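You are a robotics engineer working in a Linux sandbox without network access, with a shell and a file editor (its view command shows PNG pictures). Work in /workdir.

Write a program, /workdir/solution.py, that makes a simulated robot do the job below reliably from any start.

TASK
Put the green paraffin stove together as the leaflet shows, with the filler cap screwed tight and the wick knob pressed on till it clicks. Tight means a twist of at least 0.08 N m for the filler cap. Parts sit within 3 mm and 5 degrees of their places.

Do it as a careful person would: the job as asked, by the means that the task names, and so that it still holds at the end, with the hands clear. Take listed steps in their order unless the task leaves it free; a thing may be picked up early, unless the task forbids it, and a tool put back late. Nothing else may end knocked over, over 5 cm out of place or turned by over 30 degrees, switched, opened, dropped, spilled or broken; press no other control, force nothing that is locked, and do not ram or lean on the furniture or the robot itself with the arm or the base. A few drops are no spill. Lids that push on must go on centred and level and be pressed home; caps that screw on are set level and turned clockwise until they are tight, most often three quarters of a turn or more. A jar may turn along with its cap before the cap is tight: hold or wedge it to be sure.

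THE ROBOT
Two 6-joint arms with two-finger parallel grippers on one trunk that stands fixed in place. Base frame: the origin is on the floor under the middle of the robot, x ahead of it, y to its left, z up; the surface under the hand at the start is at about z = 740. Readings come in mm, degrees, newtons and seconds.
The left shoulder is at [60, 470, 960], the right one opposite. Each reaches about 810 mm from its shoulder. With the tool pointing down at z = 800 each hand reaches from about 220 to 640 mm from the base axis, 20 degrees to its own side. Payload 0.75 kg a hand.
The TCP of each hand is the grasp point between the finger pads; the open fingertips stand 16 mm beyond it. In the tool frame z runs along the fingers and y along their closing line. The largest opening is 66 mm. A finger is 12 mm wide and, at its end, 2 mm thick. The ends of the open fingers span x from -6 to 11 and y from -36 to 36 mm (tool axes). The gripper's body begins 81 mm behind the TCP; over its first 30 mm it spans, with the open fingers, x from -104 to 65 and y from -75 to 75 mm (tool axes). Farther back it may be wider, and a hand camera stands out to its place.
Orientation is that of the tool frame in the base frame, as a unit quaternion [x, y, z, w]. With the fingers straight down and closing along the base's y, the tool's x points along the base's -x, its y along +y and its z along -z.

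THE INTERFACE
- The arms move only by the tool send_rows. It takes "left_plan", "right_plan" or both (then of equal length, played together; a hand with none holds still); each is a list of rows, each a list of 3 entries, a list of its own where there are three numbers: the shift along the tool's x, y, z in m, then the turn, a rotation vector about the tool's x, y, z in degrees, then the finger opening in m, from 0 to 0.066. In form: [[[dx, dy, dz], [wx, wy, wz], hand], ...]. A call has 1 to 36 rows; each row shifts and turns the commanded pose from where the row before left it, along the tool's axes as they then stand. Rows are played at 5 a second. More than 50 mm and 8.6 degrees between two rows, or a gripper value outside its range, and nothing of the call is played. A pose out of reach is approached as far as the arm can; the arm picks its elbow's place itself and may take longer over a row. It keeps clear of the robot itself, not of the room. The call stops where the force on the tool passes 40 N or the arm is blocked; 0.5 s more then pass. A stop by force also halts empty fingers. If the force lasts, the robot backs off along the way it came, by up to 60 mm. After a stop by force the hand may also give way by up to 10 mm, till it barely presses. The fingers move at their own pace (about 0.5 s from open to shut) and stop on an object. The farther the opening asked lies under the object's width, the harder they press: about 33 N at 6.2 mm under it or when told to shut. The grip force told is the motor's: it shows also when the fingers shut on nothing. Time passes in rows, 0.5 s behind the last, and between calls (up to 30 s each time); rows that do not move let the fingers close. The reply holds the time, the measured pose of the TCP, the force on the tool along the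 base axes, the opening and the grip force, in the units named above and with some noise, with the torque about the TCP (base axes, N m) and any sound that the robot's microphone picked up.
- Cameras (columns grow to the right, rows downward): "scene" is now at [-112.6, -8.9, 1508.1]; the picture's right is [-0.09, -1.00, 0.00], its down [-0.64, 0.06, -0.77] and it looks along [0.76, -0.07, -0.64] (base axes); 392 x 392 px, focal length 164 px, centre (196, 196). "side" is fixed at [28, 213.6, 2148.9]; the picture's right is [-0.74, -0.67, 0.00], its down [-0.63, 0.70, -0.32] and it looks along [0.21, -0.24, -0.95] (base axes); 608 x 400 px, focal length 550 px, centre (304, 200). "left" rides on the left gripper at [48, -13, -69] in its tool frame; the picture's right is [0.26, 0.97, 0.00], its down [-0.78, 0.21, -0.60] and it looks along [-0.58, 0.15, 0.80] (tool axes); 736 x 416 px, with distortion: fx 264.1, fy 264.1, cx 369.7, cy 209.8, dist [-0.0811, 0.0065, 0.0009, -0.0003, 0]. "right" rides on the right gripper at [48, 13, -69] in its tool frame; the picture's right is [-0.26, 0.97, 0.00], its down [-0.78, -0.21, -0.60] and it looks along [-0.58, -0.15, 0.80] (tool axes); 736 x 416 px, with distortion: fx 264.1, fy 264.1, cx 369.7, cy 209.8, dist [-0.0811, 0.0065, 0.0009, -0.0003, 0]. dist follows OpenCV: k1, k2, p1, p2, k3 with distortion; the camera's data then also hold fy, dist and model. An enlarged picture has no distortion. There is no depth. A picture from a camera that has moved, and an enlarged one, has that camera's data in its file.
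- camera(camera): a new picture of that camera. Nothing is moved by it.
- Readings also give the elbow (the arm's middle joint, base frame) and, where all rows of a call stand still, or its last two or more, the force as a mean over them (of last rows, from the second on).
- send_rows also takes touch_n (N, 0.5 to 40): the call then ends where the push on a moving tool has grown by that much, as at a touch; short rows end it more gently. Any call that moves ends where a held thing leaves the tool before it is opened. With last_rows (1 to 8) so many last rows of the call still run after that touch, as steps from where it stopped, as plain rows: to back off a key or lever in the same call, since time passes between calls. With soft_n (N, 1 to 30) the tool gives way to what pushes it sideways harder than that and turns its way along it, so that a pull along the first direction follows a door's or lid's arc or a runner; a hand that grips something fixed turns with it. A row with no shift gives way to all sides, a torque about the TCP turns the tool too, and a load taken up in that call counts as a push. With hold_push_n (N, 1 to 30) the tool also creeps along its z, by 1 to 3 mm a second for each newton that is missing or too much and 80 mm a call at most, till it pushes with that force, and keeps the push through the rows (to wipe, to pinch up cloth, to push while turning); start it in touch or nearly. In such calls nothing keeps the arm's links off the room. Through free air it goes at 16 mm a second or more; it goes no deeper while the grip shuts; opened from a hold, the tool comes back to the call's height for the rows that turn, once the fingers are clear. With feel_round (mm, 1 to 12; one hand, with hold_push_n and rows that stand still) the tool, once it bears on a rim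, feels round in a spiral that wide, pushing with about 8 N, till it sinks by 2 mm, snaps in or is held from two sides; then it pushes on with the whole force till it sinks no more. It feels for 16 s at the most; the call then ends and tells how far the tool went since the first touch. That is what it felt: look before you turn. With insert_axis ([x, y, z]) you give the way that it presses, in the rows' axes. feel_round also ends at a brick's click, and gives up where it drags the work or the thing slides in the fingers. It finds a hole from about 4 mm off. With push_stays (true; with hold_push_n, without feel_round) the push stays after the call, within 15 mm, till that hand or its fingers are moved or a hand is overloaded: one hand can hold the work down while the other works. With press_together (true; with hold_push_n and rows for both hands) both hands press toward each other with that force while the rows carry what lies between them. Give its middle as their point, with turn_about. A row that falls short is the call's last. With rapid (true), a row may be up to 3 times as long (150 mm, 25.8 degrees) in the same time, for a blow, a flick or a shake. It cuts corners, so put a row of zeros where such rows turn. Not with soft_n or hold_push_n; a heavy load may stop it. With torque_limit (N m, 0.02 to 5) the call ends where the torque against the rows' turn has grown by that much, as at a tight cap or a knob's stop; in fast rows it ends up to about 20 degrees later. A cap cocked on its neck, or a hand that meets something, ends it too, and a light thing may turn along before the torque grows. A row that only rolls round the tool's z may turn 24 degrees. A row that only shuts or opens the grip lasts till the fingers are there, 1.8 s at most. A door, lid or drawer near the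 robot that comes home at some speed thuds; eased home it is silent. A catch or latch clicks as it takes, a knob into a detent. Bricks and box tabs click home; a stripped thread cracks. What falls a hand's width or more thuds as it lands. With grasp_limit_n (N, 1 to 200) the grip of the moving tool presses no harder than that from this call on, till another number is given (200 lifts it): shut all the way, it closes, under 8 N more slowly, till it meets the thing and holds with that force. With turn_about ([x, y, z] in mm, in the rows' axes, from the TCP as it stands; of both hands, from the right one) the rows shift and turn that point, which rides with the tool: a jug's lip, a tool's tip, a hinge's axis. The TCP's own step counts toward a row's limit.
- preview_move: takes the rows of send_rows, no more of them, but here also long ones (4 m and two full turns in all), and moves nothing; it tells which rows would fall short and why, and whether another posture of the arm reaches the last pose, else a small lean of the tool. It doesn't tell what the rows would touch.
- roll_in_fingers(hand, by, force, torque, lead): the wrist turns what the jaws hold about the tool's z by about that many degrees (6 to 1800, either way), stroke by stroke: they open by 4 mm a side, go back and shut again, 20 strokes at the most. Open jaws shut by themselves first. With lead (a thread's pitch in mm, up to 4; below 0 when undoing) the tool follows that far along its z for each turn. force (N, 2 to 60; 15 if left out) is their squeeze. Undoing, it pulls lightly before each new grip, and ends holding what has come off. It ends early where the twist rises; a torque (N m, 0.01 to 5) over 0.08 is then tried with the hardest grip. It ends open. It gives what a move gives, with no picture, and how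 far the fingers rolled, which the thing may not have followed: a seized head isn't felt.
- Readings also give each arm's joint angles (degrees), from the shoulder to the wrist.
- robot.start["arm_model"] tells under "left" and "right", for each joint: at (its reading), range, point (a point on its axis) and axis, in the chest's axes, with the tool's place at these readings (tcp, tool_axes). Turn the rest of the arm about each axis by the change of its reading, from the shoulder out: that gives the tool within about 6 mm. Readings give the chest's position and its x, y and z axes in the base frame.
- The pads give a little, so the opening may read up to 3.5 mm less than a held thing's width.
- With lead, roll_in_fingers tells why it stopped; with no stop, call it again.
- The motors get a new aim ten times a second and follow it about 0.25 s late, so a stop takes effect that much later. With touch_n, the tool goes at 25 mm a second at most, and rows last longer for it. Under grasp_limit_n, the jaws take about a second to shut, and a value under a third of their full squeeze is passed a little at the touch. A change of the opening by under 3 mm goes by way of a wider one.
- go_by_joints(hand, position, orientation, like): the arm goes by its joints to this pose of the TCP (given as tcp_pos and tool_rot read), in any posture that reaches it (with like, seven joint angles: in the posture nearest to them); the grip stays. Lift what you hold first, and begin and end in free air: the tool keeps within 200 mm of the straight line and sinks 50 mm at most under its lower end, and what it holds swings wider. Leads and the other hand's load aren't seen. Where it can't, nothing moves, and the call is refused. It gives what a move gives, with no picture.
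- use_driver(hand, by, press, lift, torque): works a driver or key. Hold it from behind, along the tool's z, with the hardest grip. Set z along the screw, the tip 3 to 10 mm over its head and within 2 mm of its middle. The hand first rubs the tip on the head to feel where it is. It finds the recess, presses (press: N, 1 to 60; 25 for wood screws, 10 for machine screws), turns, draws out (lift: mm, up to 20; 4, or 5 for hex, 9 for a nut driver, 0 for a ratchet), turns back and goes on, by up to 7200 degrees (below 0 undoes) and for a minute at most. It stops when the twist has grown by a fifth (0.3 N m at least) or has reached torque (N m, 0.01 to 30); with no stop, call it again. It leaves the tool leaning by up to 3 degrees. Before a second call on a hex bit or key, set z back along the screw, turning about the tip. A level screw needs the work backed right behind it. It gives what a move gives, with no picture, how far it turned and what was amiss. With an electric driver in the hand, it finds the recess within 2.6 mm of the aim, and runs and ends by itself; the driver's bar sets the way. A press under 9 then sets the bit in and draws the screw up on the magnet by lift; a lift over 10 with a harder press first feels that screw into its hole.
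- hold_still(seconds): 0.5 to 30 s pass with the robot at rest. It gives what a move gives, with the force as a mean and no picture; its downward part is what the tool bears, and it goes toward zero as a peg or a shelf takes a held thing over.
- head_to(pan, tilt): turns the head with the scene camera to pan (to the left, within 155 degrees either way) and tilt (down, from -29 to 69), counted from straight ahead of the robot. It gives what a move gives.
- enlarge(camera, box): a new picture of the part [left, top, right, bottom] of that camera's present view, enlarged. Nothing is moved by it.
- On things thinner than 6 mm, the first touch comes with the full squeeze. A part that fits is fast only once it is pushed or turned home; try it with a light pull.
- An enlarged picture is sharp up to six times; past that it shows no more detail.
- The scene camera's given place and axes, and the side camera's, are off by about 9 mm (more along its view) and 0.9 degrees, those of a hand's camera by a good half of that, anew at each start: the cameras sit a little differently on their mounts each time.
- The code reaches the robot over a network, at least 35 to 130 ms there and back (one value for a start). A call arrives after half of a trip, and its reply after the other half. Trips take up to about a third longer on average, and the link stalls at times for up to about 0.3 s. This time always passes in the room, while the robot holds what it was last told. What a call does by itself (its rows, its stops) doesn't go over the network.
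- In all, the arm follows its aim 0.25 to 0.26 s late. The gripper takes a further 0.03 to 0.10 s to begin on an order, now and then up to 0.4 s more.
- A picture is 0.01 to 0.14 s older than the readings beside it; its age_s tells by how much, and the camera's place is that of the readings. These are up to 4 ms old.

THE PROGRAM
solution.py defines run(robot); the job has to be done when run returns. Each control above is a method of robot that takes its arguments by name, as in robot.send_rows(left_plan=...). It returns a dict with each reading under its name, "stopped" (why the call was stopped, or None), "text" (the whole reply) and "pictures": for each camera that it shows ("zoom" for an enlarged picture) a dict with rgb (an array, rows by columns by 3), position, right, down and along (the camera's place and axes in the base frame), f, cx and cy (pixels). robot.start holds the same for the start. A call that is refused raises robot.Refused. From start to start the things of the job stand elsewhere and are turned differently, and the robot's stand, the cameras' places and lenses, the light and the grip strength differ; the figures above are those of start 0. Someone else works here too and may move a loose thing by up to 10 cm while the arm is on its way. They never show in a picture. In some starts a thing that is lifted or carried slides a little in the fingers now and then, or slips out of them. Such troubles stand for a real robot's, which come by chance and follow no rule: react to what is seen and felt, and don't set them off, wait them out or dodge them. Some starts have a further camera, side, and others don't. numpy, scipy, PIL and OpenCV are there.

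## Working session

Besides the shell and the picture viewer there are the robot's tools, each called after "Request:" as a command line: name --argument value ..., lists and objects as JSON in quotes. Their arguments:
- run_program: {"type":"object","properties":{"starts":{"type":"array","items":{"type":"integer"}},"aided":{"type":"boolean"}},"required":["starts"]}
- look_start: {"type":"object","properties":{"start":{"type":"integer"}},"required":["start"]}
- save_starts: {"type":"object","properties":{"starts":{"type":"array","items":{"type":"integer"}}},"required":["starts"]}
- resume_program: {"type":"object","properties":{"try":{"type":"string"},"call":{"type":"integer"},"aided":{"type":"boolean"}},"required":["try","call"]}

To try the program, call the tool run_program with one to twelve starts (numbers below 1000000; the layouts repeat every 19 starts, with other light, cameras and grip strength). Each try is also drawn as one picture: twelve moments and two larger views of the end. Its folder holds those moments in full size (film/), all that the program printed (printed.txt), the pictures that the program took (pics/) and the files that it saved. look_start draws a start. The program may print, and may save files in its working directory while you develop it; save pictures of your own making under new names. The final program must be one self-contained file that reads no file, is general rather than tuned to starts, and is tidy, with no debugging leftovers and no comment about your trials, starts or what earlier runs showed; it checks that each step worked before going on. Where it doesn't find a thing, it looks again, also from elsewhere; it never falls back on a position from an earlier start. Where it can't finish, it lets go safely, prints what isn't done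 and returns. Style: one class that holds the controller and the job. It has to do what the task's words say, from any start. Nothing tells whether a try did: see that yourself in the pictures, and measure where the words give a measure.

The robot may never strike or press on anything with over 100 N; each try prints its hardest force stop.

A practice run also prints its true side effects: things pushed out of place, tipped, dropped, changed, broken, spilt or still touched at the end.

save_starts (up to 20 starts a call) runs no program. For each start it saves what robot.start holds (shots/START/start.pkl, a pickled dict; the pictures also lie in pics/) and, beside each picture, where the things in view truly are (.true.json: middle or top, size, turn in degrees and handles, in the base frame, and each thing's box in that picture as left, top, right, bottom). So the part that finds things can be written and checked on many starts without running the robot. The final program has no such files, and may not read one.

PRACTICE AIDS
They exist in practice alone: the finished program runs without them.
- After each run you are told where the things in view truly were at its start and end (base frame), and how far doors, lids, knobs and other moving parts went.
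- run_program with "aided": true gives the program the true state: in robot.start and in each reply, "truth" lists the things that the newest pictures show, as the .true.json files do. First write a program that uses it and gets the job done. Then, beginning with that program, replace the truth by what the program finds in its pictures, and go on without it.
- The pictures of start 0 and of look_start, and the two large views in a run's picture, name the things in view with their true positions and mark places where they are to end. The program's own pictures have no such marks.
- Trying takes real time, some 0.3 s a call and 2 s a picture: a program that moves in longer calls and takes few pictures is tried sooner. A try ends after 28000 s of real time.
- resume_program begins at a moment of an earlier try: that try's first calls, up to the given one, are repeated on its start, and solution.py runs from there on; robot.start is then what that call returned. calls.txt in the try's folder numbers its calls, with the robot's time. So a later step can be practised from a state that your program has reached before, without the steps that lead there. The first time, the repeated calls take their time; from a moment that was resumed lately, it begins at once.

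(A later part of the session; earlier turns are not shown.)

```bash
cd /workdir; cat src/20_arm.py src/30_see.py
```

```text
class StoveAssembler:
    def __init__(self, robot):
        self.robot = robot
        self.reply = robot.start
        self.random = np.random.default_rng(0)
        self.arms = [self.make_arm("left", -1), self.make_arm("right", 1)]
        self.tank = None
        self.active, self.surveyed = None, False
        self.parts = [Record(kind=kind, pose=None, seated=False, relays=0, socket=None) for kind in
                      (CAP, KNOB, NARROW, WIDE, SPREADER, SHIELD, POST, POST, POST, SUPPORT)]

    # ------------------------------------------------------------------ kinematics

    def make_arm(self, name, side):
        start = self.robot.start
        model = start["arm_model"][name]
        tool = pose(np.array(model["tool_axes"]).T, start[name + "_tcp_pos"])
        tool[:3, :3] = from_rotvec(to_rotvec(tool[:3, :3] @ TOOL_DOWN)) @ TOOL_DOWN
        mount = inverse(tool) @ self.given_pose(start["pictures"][name])
        arm = Record(name=name, side=side, opening=FULL_OPENING, lens=start["pictures"][name],
                     shoulder=np.array(SHOULDER) * [1, -side, 1], given_mount=mount, mount=mount,
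                     offsets=np.zeros(6), base=np.eye(4), slack=np.full(6, 0.5), held=None, grip=None)
        arm.command = self.joints(arm)
        return arm

    @staticmethod
    def given_pose(picture):
        u, _, vt = np.linalg.svd(np.array([picture[k] for k in ("right", "down", "along")]).T)
        return pose(u @ vt, picture["position"])

    @staticmethod
    def forward(arm, q):
        """Tool pose of the ideal arm."""
        R = turn(2, arm.side * q[0]) @ turn(1, q[1])
        elbow = arm.shoulder + R @ UPPER_ARM
        R = R @ turn(1, q[2] - 90)
        wrist = elbow + R[:, 0] * FOREARM
        R = R @ turn(0, arm.side * q[3]) @ turn(1, q[4]) @ turn(0, arm.side * q[5])
        return pose(R @ TOOL_AXES, wrist + R[:, 0] * WRIST)

    @staticmethod
    def backward(arm, T):
        """Joint angles of the ideal arm, elbow up; None beyond its reach."""
        w = T[:3, 3] - WRIST * T[:3, 2] - arm.shoulder
        span, upper = np.linalg.norm(w), np.linalg.norm(UPPER_ARM)
        if not 50 < span < upper + FOREARM:
            return None
        crook = np.arctan2(UPPER_ARM[0], UPPER_ARM[2])
        at_shoulder = np.arccos((upper ** 2 + span ** 2 - FOREARM ** 2) / (2 * upper * span))
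        at_elbow = np.arccos((upper ** 2 + FOREARM ** 2 - span ** 2) / (2 * upper * FOREARM))
        q = np.degrees([np.arctan2(w[1], w[0]),
                        np.arctan2(np.hypot(w[0], w[1]), w[2]) - at_shoulder - crook,
                        np.pi - at_elbow + crook])
        M = (turn(2, q[0]) @ turn(1, q[1] + q[2] - 90)).T @ T[:3, :3] @ TOOL_AXES.T
        wrist = np.degrees([np.arctan2(M[1, 0], -M[2, 0]), np.arccos(np.clip(M[0, 0], -1, 1)),
                            np.arctan2(M[0, 1], M[0, 2])])
        return np.r_[q, wrist] * [arm.side, 1, 1, arm.side, 1, arm.side]

    def joints(self, arm):
        """The joint readings, refined by the finer reading of the tool's pose."""
        q = np.delete(np.array(self.reply[arm.name + "_joint angles"], float), 2)
        R = self.forward(arm, q)[:3, :3]
        R = R @ from_rotvec(to_rotvec(R.T @ from_quaternion(self.reply[arm.name + "_tool_rot"])) / 2)
        fine = self.backward(arm, pose(R, self.reply[arm.name + "_tcp_pos"]))
        return fine if fine is not None and np.abs(fine - q).max() < 2 else q

    def tool(self, arm, q=None):
        """Where the tool truly is at these joint readings."""
        return arm.base @ self.forward(arm, (self.joints(arm) if q is None else q) + arm.offsets)

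    def solve(self, arm, T, margin=0.0):
        """Joint readings that truly put the tool at T; None if out of the usable range."""
        q = self.backward(arm, inverse(arm.base) @ T)
        if q is None:
            return None
        q = q - arm.offsets
        return q if np.all(q > JOINT_LOW + margin) and np.all(q < JOINT_HIGH - margin) else None

    # ---------------------------------------------------------------------- motion

    def play(self, arm, commands, rest=1, **options):
        """Sends the arm through these joint commands."""
        poses = [self.forward(arm, q) for q in [arm.command] + list(commands)]
        steps = []
        for A, B in zip(poses, poses[1:]):
            d = difference(A, B)
            count = int(max(np.linalg.norm(d[:3]) / 48, np.linalg.norm(d[3:]) / 8.4)) + 1
            steps += [(from_rotvec(d[3:] * k / count).T @ d[:3] / count, d[3:] / count)
                      for k in range(count)]
        steps += [(np.zeros(3), np.zeros(3))] * rest
        rows = [[(shift / 1000).tolist(), w.tolist(), arm.opening / 1000] for shift, w in steps]
        for first in range(0, len(rows), 36):
            self.reply = self.robot.send_rows(**{arm.name + "_plan": rows[first:first + 36]}, **options)
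            if self.reply["stopped"]:
                reason = self.reply["stopped"]
                self.anchor(arm)
                raise Trouble("the %s arm was stopped: %s" % (arm.name, reason))
        if len(commands):
            arm.command = commands[-1]

    def lags(self, arm, q):
        """How far each joint rests from its command after turning forward, and the width of
        the slack that friction gives it; arm.slack runs from 0 there to 1 after turning back."""
        T = self.forward(arm, q)
        lever = np.linalg.norm((T[:3, 3] - 0.4 * WRIST * T[:3, 2] - arm.shoulder)[:2])
        return (np.array([-0.08, (lever - 430) / 400, 0.2, -0.17, -0.27, -0.17]),
                np.array([0.2, 1.05 + lever / 370, 0.42, 0.34, 0.54, 0.34]))

    def follow(self, arm, path, rest=1):
        """Moves along a path of joint readings, leading each joint through its slack."""
        last = self.joints(arm)
        forward, width = self.lags(arm, last)
        drift, commands = last - arm.command - forward - arm.slack * width, []
        for q in path:
            arm.slack = arm.slack + np.clip(np.abs(q - last) / 0.2, 0, 1) * ((q < last) - arm.slack)
            forward, width = self.lags(arm, q)
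            drift, last = 0.85 * drift, q
            commands.append(q - forward - arm.slack * width - drift)
        self.play(arm, commands, rest)

    def sweep(self, arm, corners, pace=30.0):
        """Path that runs straight in joint space from corner to corner."""
        path = []
        for a, b in zip(corners, corners[1:]):
            d = difference(self.forward(arm, a), self.forward(arm, b))
            count = int(max(np.linalg.norm(d[:3]), 4.5 * np.linalg.norm(d[3:]),
                            4.5 * np.abs(b - a).max()) / pace) + 1
            path += [a + (b - a) * k / count for k in range(1, count + 1)]
        return path

    def line(self, arm, A, B, pace=15.0):
        """Path on which the tool goes straight from A to B; None if it leaves the reach."""
        w, shift = to_rotvec(B[:3, :3] @ A[:3, :3].T), B[:3, 3] - A[:3, 3]
        count = int(max(np.linalg.norm(shift), 3 * np.linalg.norm(w)) / pace) + 1
        path = [self.solve(arm, pose(from_rotvec(w * s) @ A[:3, :3], A[:3, 3] + shift * s), -5)
                for s in np.arange(1, count + 1) / count]
        return None if any(q is None for q in path) else path

    def anchor(self, arm):
        """Makes the robot's commanded pose known again, by commanding it outright."""
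        forward, width = self.lags(arm, self.joints(arm))
        arm.command, arm.slack = self.joints(arm) - forward - width / 2, np.full(6, 0.5)
        T = self.forward(arm, arm.command)
        w = to_rotvec(T[:3, :3] @ TOOL_DOWN)
        half = np.radians(np.linalg.norm(w)) / 2
        (x, y, z), s = unit(w) * np.sin(half), np.cos(half)
        self.reply = self.robot.go_by_joints(
            hand=arm.name, position=T[:3, 3].tolist(), orientation=[-z, s, x, -y],
            like=np.insert(arm.command, 2, 0.0).tolist())

    def set_fingers(self, arm, opening, **options):
        """Opens or shuts the fingers; returns the width that they came to."""
        arm.opening = float(np.clip(opening, 0, FULL_OPENING))
        self.play(arm, [], rest=3, **options)
        return self.reply[arm.name + "_gripper_width"]

    def reach(self, arm, T):
        goal = self.solve(arm, T, -6)
        if goal is None:
            raise Trouble("a pose is out of the %s arm's reach" % arm.name)
        return goal

    def jacobian(self, arm, q, point):
        """Shift of a point of the tool, and the tool's turn, for a degree of each joint."""
        T, columns = self.tool(arm, q), []
        for step in 0.01 * np.eye(6):
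            B = self.tool(arm, q + step)
            columns.append(np.r_[apply(B, point) - apply(T, point), to_rotvec(B[:3, :3] @ T[:3, :3].T)])
        return np.array(columns).T / 0.01

    def turn_joints(self, arm, change, rows=1):
        """Turns the joints by so much from where they are, taking up their slack first."""
        width = self.lags(arm, self.joints(arm))[1]
        take_up = np.clip(np.abs(change) / 0.08, 0, 1) * (arm.slack - (change < 0))
        start, arm.slack = arm.command + 0.9 * take_up * width, arm.slack - take_up
        self.play(arm, [start + change * (k + 1) / rows for k in range(rows)], rest=0)

    def step_to(self, arm, T, point=PAD, pace=4.0):
        """One step that brings a point of the tool to where it is at T.  The roll joints, which
        move by jerks, and the heavy ones, if they had to reverse, are spared small corrections."""
        q = self.joints(arm)
        wanted = self.reach(arm, T) - q
        reverses = np.abs(arm.slack - (wanted < 0)) > 0.5
        free = np.abs(wanted) >= np.where(reverses, [0, 0.45, 0.3, 0.5, 0, 0.6], [0, 0, 0, 0.5, 0, 0.6])
        J = self.jacobian(arm, q, point) * np.c_[[1, 1, 0.5, 0.7, 0.7, 0.3]]
        change = np.zeros(6)
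        change[free] = np.linalg.lstsq(J[:, free], J @ wanted, rcond=None)[0]
        self.turn_joints(arm, change, int(np.linalg.norm(J[:3] @ change / [1, 1, 0.5]) / pace) + 1)
        stuck = (np.abs(change) > 0.06) & ((self.joints(arm) - q) * change < 0.25 * change ** 2)
        arm.slack = arm.slack + stuck * np.sign(change) * [0.1, 0.08, 0.1, 0.1, 0.1, 0.1]

    def miss(self, arm, T, point=PAD):
        """How far a point of the tool is beside, and above, where it would be at T."""
        error = apply(self.tool(arm), point) - apply(T, point)
        return np.hypot(*error[:2]), error[2]

    def settle(self, arm, T, point=PAD, within=0.7, heights=(-1.0, 1.0)):
        """Steps on until a point of the tool is within so much of where it would be at T."""
        for _ in range(8):
            beside, above = self.miss(arm, T, point)
            if beside < within and heights[0] < above < heights[1]:
                break
            self.step_to(arm, lifted(T, np.clip(above - 0.5, 0.6 * heights[0], 0.5 * heights[1])), point)

    def glide(self, arm, T, stride=12.0, point=PAD):
        """Goes straight to T in short steps, each correcting the one before."""
        A = self.tool(arm)
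        w, shift = to_rotvec(T[:3, :3] @ A[:3, :3].T), T[:3, 3] - A[:3, 3]
        count = int(max(np.linalg.norm(shift), 2 * np.linalg.norm(w)) / stride) + 1
        for s in np.arange(1, count + 1) / count:
            self.step_to(arm, pose(from_rotvec(w * s) @ A[:3, :3], A[:3, 3] + shift * s), point, stride / 2.5)
    # -------------------------------------------------------------------- pictures

    def snap(self, arm, points=None):
        """Picture of the hand camera, enlarged on these points or showing all it can."""
        height, width = arm.lens["rgb"].shape[:2]
        low, high = np.zeros(2), np.array([width, height], float)
        if points is not None:
            c = apply(inverse(self.tool(arm) @ arm.mount), points)
            x = np.clip(c[:, :2] / np.maximum(c[:, 2:], 5), -1.6, 1.6)
            r2 = (x ** 2).sum(1, keepdims=True)
            k1, k2 = arm.lens.get("dist", (0, 0))[:2]
            u = x * (1 + k1 * r2 + k2 * r2 ** 2) * arm.lens["f"] + [arm.lens["cx"], arm.lens["cy"]]
            u = np.clip(u, low, high)
            half = high / 2 * np.clip((np.ptp(u, axis=0) / high).max(), 1 / 5, 1)
            middle = np.clip((u.min(0) + u.max(0)) / 2, half, high - half)
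            low, high = middle - half, middle + half
        shot = self.robot.enlarge(camera=arm.name, box=[int(round(v)) for v in np.r_[low, high]])
        view = self.prepare(shot["pictures"]["zoom"])
        view.arm, view.opening = arm, self.reply[arm.name + "_gripper_width"]
        view.q = self.backward(arm, view.pose @ inverse(arm.given_mount))
        if view.q is None:
            view.q = self.joints(arm)
        view.tool = self.tool(arm, view.q)
        view.pose = view.tool @ arm.mount
        return view

    def prepare(self, picture):
        image = cv2.GaussianBlur(np.asarray(picture["rgb"], np.float32), (0, 0), 0.8)
        green = (image[..., 1] - image[..., 0]) / (image.sum(2) + 40)
        return Record(image=image, green=green, f=picture["f"], pose=self.given_pose(picture),
                      centre=np.array([picture["cx"], picture["cy"]]) - 0.5,
                      size=np.array(image.shape[1::-1]), arm=None, edge_maps=None)

    @staticmethod
    def pixels(view, points, T=None):
        """Where points (given in frame T) show in a view."""
        c = apply(inverse(view.pose) if T is None else inverse(view.pose) @ T, points)
        return c[..., :2] / np.maximum(c[..., 2:], 1.0) * view.f + view.centre

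    @staticmethod
    def inside(view, u, margin=3):
        return np.all((u > margin) & (u < view.size - 1 - margin), axis=-1)

    @staticmethod
    def sample(image, u):
        u = np.asarray(u, np.float32)
        flat = u.reshape(-1, u.shape[-2], 2)
        values = cv2.remap(image, flat, None, cv2.INTER_LINEAR, borderMode=cv2.BORDER_REPLICATE)
        return values.reshape(u.shape[:-1] + image.shape[2:])

    # ---------------------------------------------------------- outlines and fitting

    @staticmethod
    def behind_tubes(points, eye, tubes):
        """Which points these tubes hide from the eye (all in the tubes' frame)."""
        hidden = np.zeros(len(points), bool)
        ray = eye - points
        rise = np.where(np.abs(ray[:, 2]) < 1e-6, 1e-6, ray[:, 2])
        flat = np.maximum((ray[:, :2] ** 2).sum(1), 1e-9)
        for t in tubes:
            ends = np.sort([(t.low + 0.05 - points[:, 2]) / rise, (t.high - 0.05 - points[:, 2]) / rise], 0)
            first, last = np.maximum(ends[0], 0), np.minimum(ends[1], 1)
            start = points[:, :2] - t.at[:2]
            nearest = np.clip(-(start * ray[:, :2]).sum(1) / flat, first, last)
            r = [np.linalg.norm(start + s[:, None] * ray[:, :2], axis=1) for s in (nearest, first, last)]
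            hidden |= (first < last) & (r[0] < t.radius - 0.1) & (np.maximum(r[1], r[2]) > t.bore + 0.1)
        return hidden

    @staticmethod
    def behind_fingers(view, points):
        """Which points (base frame) the view's own fingers hide."""
        hidden = np.zeros(len(points), bool)
        if view.arm is None:
            return hidden
        to_tool = inverse(view.tool)
        for side in (-1, 1):
            fold = lambda p: apply(to_tool, p) * [1, side, 1] - [0, view.opening / 2, 0]
            here, there = (fold(p) @ FINGER_FACES[:, :3].T - FINGER_FACES[:, 3]
                           for p in (points, view.pose[:3, 3]))
            cross = here / np.where(np.abs(here - there) < 1e-9, 1e-9, here - there)
            enter = np.where((here > 0) & (there <= 0), cross, 0).max(1)
            leave = np.where((here <= 0) & (there > 0), cross, 1).min(1)
            hidden |= (enter < leave) & ~((here > 0) & (there > 0)).any(1)
        return hidden

    def outline(self, shape, T, view, screens=()):
        """Points and directions, in its own frame, of the edges that a shape at T shows."""
        eye = apply(inverse(T), view.pose[:3, 3])
        points, along = [], []
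        for t in shape.tubes:
            for code, r, z in (("t", t.radius, t.high), ("i", t.bore, t.high), ("b", t.radius, t.low)):
                if code in t.edges:
                    e = ring(int(14 + 7 * np.sqrt(r)))
                    points.append(t.at + r * e + UP * z)
                    along.append(np.cross(UP, e))
            to_eye = (eye - t.at)[:2]
            if "s" in t.edges and np.linalg.norm(to_eye) > 1.2 * t.radius:
                spread = np.degrees(np.arccos(t.radius / np.linalg.norm(to_eye)))
                count = int(3 + (t.high - t.low) / 3.5)
                heights = t.low + (t.high - t.low) * (np.arange(count) + 0.5) / count
                for angle in (-spread, spread):
                    foot = t.at + t.radius * turn(2, angle) @ unit(np.r_[to_eye, 0])
                    points.append(foot + np.outer(heights, UP))
                    along.append(np.tile(UP, (count, 1)))
        for a, b in shape.lines:
            count = int(4 + np.linalg.norm(b - a) / 2.5)
            points.append(a + np.outer((np.arange(count) + 0.5) / count, b - a))
            along.append(np.tile(unit(b - a), (count, 1)))
        points, along = np.concatenate(points), np.concatenate(along)
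        world = apply(T, points)
        seen = self.inside(view, self.pixels(view, world)) & ~self.behind_tubes(points, eye, shape.tubes)
        if shape.tubes:
            seen &= ~self.behind_fingers(view, world)
        for other, S in screens:
            seen &= ~self.behind_tubes(apply(inverse(S), world), apply(inverse(S), view.pose[:3, 3]), other.tubes)
        return points[seen], along[seen]

    def normals(self, view, points, along, T):
        u = self.pixels(view, points, T)
        tangent = unit(self.pixels(view, points + 0.1 * along, T) - u)
        return u, np.c_[tangent[:, 1], -tangent[:, 0]]

    def find_edges(self, view, u, normal, reach):
        """Offsets and strengths of the four clearest edges on each normal."""
        s = np.arange(-int(2 * reach) - 3, int(2 * reach) + 4) / 2
        tangent = np.c_[-normal[:, 1], normal[:, 0]]
        left, middle, right = (self.sample(view.image, (u + o * tangent)[:, None] + s[:, None] * normal[:, None])
                               for o in (-1.5, 0, 1.5))
        mean = (left + middle + right) / 3
        across = np.linalg.norm(mean[:, 4:] - mean[:, :-4], axis=2)
        sideways = np.linalg.norm(right - left, axis=2)[:, 3:-3] / 1.5
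        a, b, c = across[:, :-2], across[:, 1:-1], across[:, 2:]
        strength = np.where((b >= a) & (b > c), np.maximum(b - 1.2 * sideways - 2, 0), 0)
        offset = s[3:-3] + 0.25 * (a - c) / np.minimum(a - 2 * b + c, -1e-6)
        best = np.argsort(-strength, axis=1)[:, :4]
        return np.take_along_axis(offset, best, 1), np.take_along_axis(strength, best, 1)

    def refine(self, shape, T, views, prior, spread, reaches=(2.0, 1.2, 0.7, 0.5), screens=()):
        """Pulls a shape's pose onto the edges in the views; spread is the doubt about the prior."""
        stiffness = np.diag(1 / np.square(spread)) if np.ndim(spread) == 1 else np.linalg.inv(spread)
        pivot = pose(p=shape.pivot)
        fit = Record(pose=T, support=0.0, count=0, information=np.zeros((6, 6)))
        for reach in reaches:
            blocks = []
            for view in views:
                points, along = self.outline(shape, fit.pose, view, screens)
                if len(points) < 8:
                    continue
                u, normal = self.normals(view, points, along, fit.pose)
                scale = view.f / np.linalg.norm(apply(fit.pose, points) - view.pose[:3, 3], axis=1)
                window = np.maximum(reach * scale, 1.8)
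                offset, strength = self.find_edges(view, u, normal, window.max())
                J = np.stack([((self.pixels(view, points - shape.pivot, fit.pose @ pivot @ nudge(e)) - u)
                               * normal).sum(1) / 0.01 for e in 0.01 * np.eye(6)], 1)
                blocks.append((J, offset, strength / (strength + 12), window, 0.45 + 0.1 * scale))
            if not blocks:
                break
            J, offset, clarity, window, noise = (np.concatenate(b) for b in zip(*blocks))
            strayed, d = difference(prior @ pivot, fit.pose @ pivot), np.zeros(6)
            for share in (0.6, 0.45, 0.3, 0.25, 0.2):
                miss = offset - (J @ d)[:, None]
                weight = clarity / (1 + (miss / np.maximum(share * window, noise)[:, None]) ** 2) ** 2
                pick = weight.argmax(1)[:, None]
                weight, found = (np.take_along_axis(v, pick, 1)[:, 0] for v in (weight, offset))
                weighted = J.T * (weight / (2 * noise) ** 2)
                fit.information = weighted @ J
                d = np.linalg.solve(fit.information + stiffness, weighted @ found - stiffness @ strayed)
            fit.pose = fit.pose @ pivot @ nudge(d) @ inverse(pivot)
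            on_edge = (np.abs(offset - (J @ d)[:, None]) < 1.5 * noise[:, None]) * np.minimum(2.5 * clarity, 1)
            fit.support, fit.count = on_edge.max(1).mean(), len(J)
        return fit
```

```bash
cd /workdir; cat src/40_cal.py src/50_plan.py
```

```text
    # ----------------------------------------------------------------- calibration

    def ortho(self, view, image, height, corner, shape, step):
        """A picture laid onto a level plane, and the mask of what it covers."""
        x, y = np.meshgrid(*(corner[k] + step * np.arange(shape[k]) for k in (0, 1)), indexing="ij")
        points = np.dstack([x, y, np.full(x.shape, height)])
        u = self.pixels(view, points)
        return self.sample(image, u), self.inside(view, u), points

    def spot_tank(self, view, floor, around, reach):
        """Rough place of the tank, a green disc with a bare middle, and how well it matches."""
        step, half = 4.0, 31
        size = int(reach / step) + half
        corner = np.array(around[:2]) - step * size
        green, covered, _ = self.ortho(view, view.green, floor + 62, corner, (2 * size + 1,) * 2, step)
        r = step * np.hypot(*np.mgrid[-half:half + 1, -half:half + 1])
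        zones = [(r < 46, -0.4), ((r > 60) & (r < 98), 0.5), ((r > 110) & (r < 122), -0.1)]
        template = sum(weight * zone / zone.sum() for zone, weight in zones).astype(np.float32)
        greenness = (np.clip((green - 0.015) / 0.02, -1, 1) * covered).astype(np.float32)
        score = cv2.matchTemplate(greenness, template, cv2.TM_CCORR)
        peak = np.unravel_index(score.argmax(), score.shape)
        return np.r_[corner + step * (np.array(peak) + half), floor], score.max()

    def find_tank(self):
        """Finds the tank roughly with the head camera, turning the head if need be."""
        floor = 740.0 + BOARD_THICKNESS
        for pan, tilt in ((5, 52), (35, 50), (-30, 50), (0, 35)):
            self.reply = self.robot.head_to(pan=pan, tilt=tilt)
            size = self.robot.start["pictures"]["scene"]["rgb"].shape[0]
            shot = self.robot.enlarge(camera="scene", box=[size // 4] * 2 + [3 * size // 4] * 2)
            place, score = self.spot_tank(self.prepare(shot["pictures"]["zoom"]), floor, (480, 0), 520)
            if score > 0.55:
                self.tank = pose(p=place)
                return
        raise Trouble("the tank isn't to be seen")

    def aim(self, arm, target, R, distance):
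        """Tool pose of orientation R whose camera sees the target between the fingertips."""
        sight = R @ arm.mount[:3, :3] @ unit(np.array([0.05, -0.27, 1]) * [-arm.side, 1, 1])
        return pose(R, target - distance * sight - R @ arm.mount[:3, 3]), sight

    def calibration_postures(self, arm, count):
        """Postures, as unlike each other as may be, that look at the tank from safely above."""
        target, columns, found = apply(self.tank, [0, 0, 65]), self.unknown_ground(), []
        for _ in range(6000):
            heading, lean, roll = self.random.uniform([-180, 0, -180], [180, 50, 180])
            R = turn(2, heading) @ turn(1, lean) @ turn(2, roll) @ TOOL_DOWN
            distance = self.random.uniform(190, 420)
            T, sight = self.aim(arm, target, R, distance)
            q = self.solve(arm, T, 6)
            if q is not None and sight[2] < -0.55 and self.clearance(arm, T, columns) > 35:
                found.append((distance, q))
        if len(found) < count:
            raise Trouble("the %s hand can't get a look at the tank" % arm.name)
        found = np.array([q for _, q in sorted(found, key=lambda f: f[0])[:max(len(found) // 2, count)]])
        scaled = found * [1.5, 1, 0.7, 1, 0.8, 0.3]
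        chosen = [np.abs(found[:, 3:6:2]).sum(1).argmin()]
        while len(chosen) < count:
            chosen.append(np.linalg.norm(scaled[:, None] - scaled[chosen], axis=2).min(1).argmax())
        return sorted(found[chosen], key=lambda q: q[5])

    def sight_tank(self, arm, doubt):
        """Fits the tank in a new picture, however far off the arm's model still is."""
        edge = apply(self.tank, np.r_[ring(12) * (108 + doubt) + UP * 50, ring(12) * 85 + UP * 90])
        view = self.snap(arm, edge)
        place, score = self.spot_tank(view, self.tank[2, 3], self.tank[:3, 3], 90)
        start, fits = pose(self.tank[:3, :3], place), []
        for yaw in (0, -7, 7, -14, 14) + tuple(range(20, 345, 8)):
            T = start @ pose(turn(2, yaw))
            fits.append(self.refine(TANK_SHAPE, T, [view], T, [20, 20, 20, 6, 6, 6],
                                    (9, 7, 5, 4, 3, 2, 1.5, 1, 0.6, 0.5)))
            if fits[-1].support > 0.75 or score < 0.3:
                break
        return view, max(fits, key=lambda fit: fit.support)

    def sight_fingers(self, arm):
        """Ties the camera to the fingers, by their edges in its picture."""
        view = self.snap(arm, apply(self.tool(arm), block((-12, 16), (-48, 48), (-15, 20))))
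        shape = finger_shape(view.opening)
        fit = self.refine(shape, view.tool, [view], view.tool, [2.5, 2.5, 2, 0.7, 0.7, 2.5],
                          (4, 3, 2, 1.2, 0.7, 0.4, 0.3))
        if fit.support > 0.6:
            self.add_sighting(view, fit, shape)

    def calibrate(self):
        """Finds the joints' true zeros, the cameras' true mounts and the tank's pose."""
        self.sightings, self.rough_tank, self.model = [], self.tank, np.zeros(40)
        for arm in self.arms:
            good = 0
            for q in self.calibration_postures(arm, 11):
                self.travel(arm, q, self.unknown_ground())
                view, fit = self.sight_tank(arm, 45 if good < 3 else 12)
                if fit.support > 0.62 and fit.count > 200:
                    good += 1
                    self.add_sighting(view, fit, TANK_SHAPE)
                    if good in (5, 7):
                        self.sight_fingers(arm)
            if good < 5:
                raise Trouble("the %s hand camera can't make out the tank" % arm.name)

    def add_sighting(self, view, fit, shape):
        pivot = pose(p=shape.pivot)
        doubt = np.linalg.inv(fit.information + 1e-4 * np.eye(6)) + np.diag(np.square([0.25] * 3 + [0.08] * 3))
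        self.sightings.append(Record(arm=view.arm, q=view.q, shape=shape, pivot=pivot,
                                     seen=inverse(view.pose) @ fit.pose @ pivot,
                                     whiten=np.linalg.inv(np.linalg.cholesky(doubt))))
        self.adjust()

    def set_model(self, x):
        self.tank = self.rough_tank @ pose(turn(2, x[3]), x[:3])
        for arm, v in zip(self.arms, x[4:].reshape(2, 18)):
            arm.offsets, arm.mount = v[:6], arm.given_mount @ nudge(v[6:12])
            arm.base = pose(p=arm.shoulder) @ nudge(v[12:]) @ pose(p=-arm.shoulder)

    def misfits(self, x):
        self.set_model(x)
        return np.array([s.whiten @ difference(
            (self.tool(s.arm, s.q) if s.shape is TANK_SHAPE else np.eye(4)) @ s.arm.mount @ s.seen,
            (self.tank if s.shape is TANK_SHAPE else np.eye(4)) @ s.pivot) for s in self.sightings])

    def adjust(self):
        """Robust least squares of the model over all sightings."""
        per_arm = [1.5, 1.0, 1.2, 3, 2.5, 3] + [4, 4, 6, 1.2, 1.2, 1.2] + [1.5, 1.5, 1.5, 0.15, 0.15, 0.1]
        stiffness = np.diag(1 / np.square([40, 40, 10, 8] + 2 * per_arm))
        x = self.model
        for step in range(5):
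            r = self.misfits(x)
            if step in (0, 2):
                J = np.stack([(self.misfits(x + e) - r).ravel() / 0.01 for e in 0.01 * np.eye(40)], 1)
            weight = np.repeat(1 / (1 + (r ** 2).sum(1) / 16) if step > 1 else np.ones(len(r)), 6)
            x = x - np.linalg.solve((J.T * weight) @ J + stiffness, (J.T * weight) @ r.ravel() + stiffness @ x)
        self.model = x
        self.set_model(x)


    # ---------------------------------------------------------------- keeping clear

    def obstacles(self, without=None):
        """All that stands on the board, as columns: x, y, radius, bore and top of each."""
        things = [(TANK_SHAPE, self.tank)] + [(part.kind.shape, part.pose) for part in self.parts
                                              if part.pose is not None and part is not without]
        things.append((solid([tube(19, 0, 22, at=at) for at in HOLDERS] + [tube(120, 0, 20)], 0), self.tank))
        columns = []
        for shape, T in things:
            slant = np.hypot(T[0, 2], T[1, 2])
            for t in shape.tubes:
                count = int(slant * (t.high - t.low) / 8)
                for height in np.linspace(t.high, t.low, count + 1):
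                    x, y, z = apply(T, t.at + UP * height)
                    columns.append((x, y, t.radius, t.bore * (count == 0), z + slant * t.radius))
        return np.array(columns)

    def unknown_ground(self):
        """Stands in for the obstacles until all of them have been found."""
        return np.r_[self.obstacles(), [[*self.tank[:2, 3], 520, 0, self.tank[2, 3] + 115]]]

    def room(self, points, columns):
        """The least distance from these points to the columns or to the leaflet."""
        r = np.hypot(points[:, :1] - columns[:, 0], points[:, 1:2] - columns[:, 1])
        beside = np.maximum(r - columns[:, 2], np.where(columns[:, 3] > 0, columns[:, 3] - r, -99))
        above = points[:, 2:] - columns[:, 4]
        distance = np.where((beside > 0) & (above > 0), np.hypot(beside, above), np.maximum(beside, above))
        x, y, z = apply(inverse(self.tank), points).T
        return min(distance.min(), np.max([215 + 0.33 * z - x, np.abs(y) - 290, z - 265], axis=0).min())

    @staticmethod
    def finger_points(opening):
        return FINGER_POINTS + np.outer(np.repeat([-1, 1], len(FINGER_POINTS) // 2), [0, opening / 2, 0])

    @staticmethod
    def hull(kind):
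        """Points around a part, in its own frame."""
        return np.concatenate([t.at + t.radius * ring(int(3 + t.radius / 2.5)) + UP * z
                               for t in kind.shape.tubes[:4] for z in (t.low, t.high)])

    def clearance(self, arm, T, columns):
        """Room around the hand, and around what it holds, at this tool pose."""
        points = [self.finger_points(arm.opening if arm.held is None else arm.held.kind.width), BODY_POINTS]
        if arm.held is not None:
            points.append(apply(arm.grip, self.hull(arm.held.kind)))
        points = apply(T, np.concatenate(points))
        return min(self.room(points, columns), points[:, 2].min() - self.tank[2, 3])

    def raised(self, arm, q, height):
        """Path that lifts the tool without turning it, drawing in where the reach ends."""
        T, path = self.tool(arm, q), []
        inward = unit((arm.shoulder - T[:3, 3] + WRIST * T[:3, 2]) * [1, 1, 0])
        for rise in np.linspace(0, height, int(height / 16) + 2)[1:] if height > 1 else []:
            for _ in range(25):
                q = self.solve(arm, lifted(T, rise), -5)
                if q is not None:
                    path.append(q)
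                    break
                T = pose(p=3 * inward) @ T
        return path

    def travel(self, arm, goal, columns=None):
        """Goes to a posture through free air, over whatever stands in the way."""
        self.make_way(arm)
        columns = self.obstacles(arm.held) if columns is None else columns
        ends = [self.joints(arm), goal]
        tools = [self.tool(arm, q) for q in ends]
        tight = [self.clearance(arm, T, columns) for T in tools]
        heights = [T[2, 3] for T in tools]
        best = (-np.inf, None)
        for level in min(heights) + np.array([0, 25, 50, 80, 110, 140, 175, 210, 250, 300]):
            up, down = ([q] + self.raised(arm, q, level - h) for q, h in zip(ends, heights))
            across = self.sweep(arm, [up[-1], down[-1]], 30 if arm.held is None else 22)
            spare = np.inf
            for q in up[2::2] + across + down[2::2]:
                T = self.tool(arm, q)
                moved = [np.linalg.norm((T - E)[:2, 3]) + 60 * np.abs(T - E)[:3, :3].max() for E in tools]
                wanted = min([TRAVEL_ROOM] + [c - 2 + 0.3 * d for c, d in zip(tight, moved)])
                spare = min(spare, self.clearance(arm, T, columns) - wanted)
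            if spare > best[0]:
                best = (spare, up[1:] + up[-1:] + across + down[::-1])
            if spare >= 0:
                break
        if best[0] < -TRAVEL_ROOM / 2:
            raise Trouble("there is no free way for the %s hand" % arm.name)
        self.follow(arm, best[1])

    def make_way(self, arm):
        """Parks the other arm before this one moves."""
        other = self.arms[arm is self.arms[0]]
        if self.active is other:
            self.travel(other, PARKED, self.obstacles(other.held) if self.surveyed else self.unknown_ground())
        self.active = arm

    # ------------------------------------------------------------- choosing a grasp

    @staticmethod
    def grasp(hold, heading, lean):
        """Tool pose in a part's frame, leaning towards the heading, the camera on its low side."""
        return pose(turn(2, heading)) @ pose(turn(1, -lean) @ TOOL_DOWN, hold) @ pose(p=-PAD)

    @staticmethod
    def headings(kind, hold):
        if kind is SUPPORT:
            return np.array([60, 180, 300]) + (0 if hold[0] > 0 else 180)
        return np.arange(0, 360, 12)

    def strain(self, arm, kind, T, rise, columns, leeway=0.0):
        """How awkward a tool pose is to work at, and to leave straight upward; inf if impossible."""
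        postures = [self.solve(arm, T, -leeway)]
        if postures[0] is None:
            return np.inf
        postures.append(self.solve(arm, lifted(T, rise), -2 - leeway))
        if postures[1] is None:
            return np.inf
        body = apply(T, BODY_POINTS)
        fingers = apply(T, self.finger_points(kind.width + min(kind.gap, NARROW_GAP)))
        room = min(self.room(fingers, columns), self.room(body, columns) - 4, body[:, 2].min() - self.tank[2, 3] - 4)
        room += leeway
        if room < 2:
            return np.inf
        q = np.array(postures)
        slack = np.minimum(q - JOINT_LOW, JOINT_HIGH - q).min()
        return 60 / min(room, 20) + 1.2 * max(8 - slack, 0) + abs(q[0, 3]) / 12 + abs(q[0, 5]) / 60

    def options(self, part, place, rise):
        """For each arm, hold and lean, the best heading to handle the part at this place."""
        kind, columns, found = part.kind, self.obstacles(part), {}
        for arm in self.arms:
            for hold in kind.holds:
                for lean in range(kind.leans[0], kind.leans[1] + 1, 5):
                    cost, heading = min((self.strain(arm, kind, place @ self.grasp(hold, h, lean), rise, columns), h)
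                                        for h in self.headings(kind, hold))
                    if cost < np.inf:
                        found[arm.name, hold, lean] = Record(arm=arm, hold=hold, lean=lean, heading=heading,
                                                             cost=cost + lean / 10 + (lean / 30) ** 4)
        return found

    @staticmethod
    def pair(picks, puts):
        """The cheapest way to pick up and put down with one grasp, and what it costs."""
        costs = {key: pick.cost + puts[key].cost for key, pick in picks.items() if key in puts}
        key = min(costs, key=costs.get, default=None)
        return (np.inf, None) if key is None else (costs[key], picks[key])

    def free_spots(self, part):
        """Places on the board, between the two arms, where a part may stand for a while."""
        columns, spots = self.obstacles(part), []
        outline = self.hull(part.kind) * [1, 1, 0]
        inset = min(part.kind.rim[0], 45) + 8
        for x in np.arange(BOARD[0][0] + inset, BOARD[0][1] - inset, 12):
            for y in np.arange(BOARD[1][0] + inset, BOARD[1][1] - inset, 12):
                place = self.tank @ pose(p=(x, y, 0))
                far = max(np.linalg.norm((place[:3, 3] - arm.shoulder)[:2]) for arm in self.arms)
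                room = self.room(apply(place, outline), columns) if far < 760 else 0
                if room > 10:
                    spots.append((far - 2.5 * min(room, 40), place))
        chosen = []
        for _, place in sorted(spots, key=lambda spot: spot[0]):
            if len(chosen) < 5 and all(np.linalg.norm((place - other)[:2, 3]) > 45 for other in chosen):
                chosen.append(place)
        return chosen

    def plan(self, part, seat):
        """The grasp for the next move of a part, and the spot to relay it by, if it needs one."""
        picks = self.options(part, part.pose, self.way_out(part, part.pose))
        puts = self.options(part, seat, self.way_out(part, seat))
        if part.kind is CAP:
            least = min((put.lean for put in puts.values()), default=0)
            puts = {key: put for key, put in puts.items() if put.lean == least}
        best, spot = self.pair(picks, puts), None
        if best[0] > RELAY_COST + 12:
            for place in self.free_spots(part):
                there = self.options(part, place, 25)
                first, second = self.pair(picks, there), self.pair(there, puts)
                cost = max(first[0], second[0]) + RELAY_COST * (1 + part.relays)
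                if cost < best[0]:
                    best, spot = (cost, first[1]), place
        if best[1] is None:
            raise Trouble("no arm can take the %s to its place" % part.kind.name)
        return best[1], spot

    def way_out(self, part, place):
        """How far a part at this place must rise straight up to be free of what is around it."""
        columns = self.obstacles(part)
        off_axis = np.hypot(*(columns[:, :2] - place[:2, 3]).T)
        near = (off_axis < part.kind.rim[0] + 4) | (off_axis < columns[:, 2] + part.kind.rim[0] + 2) & (columns[:, 3] == 0)
        return np.r_[columns[near, 4] - place[2, 3], 0].max() + 14
```

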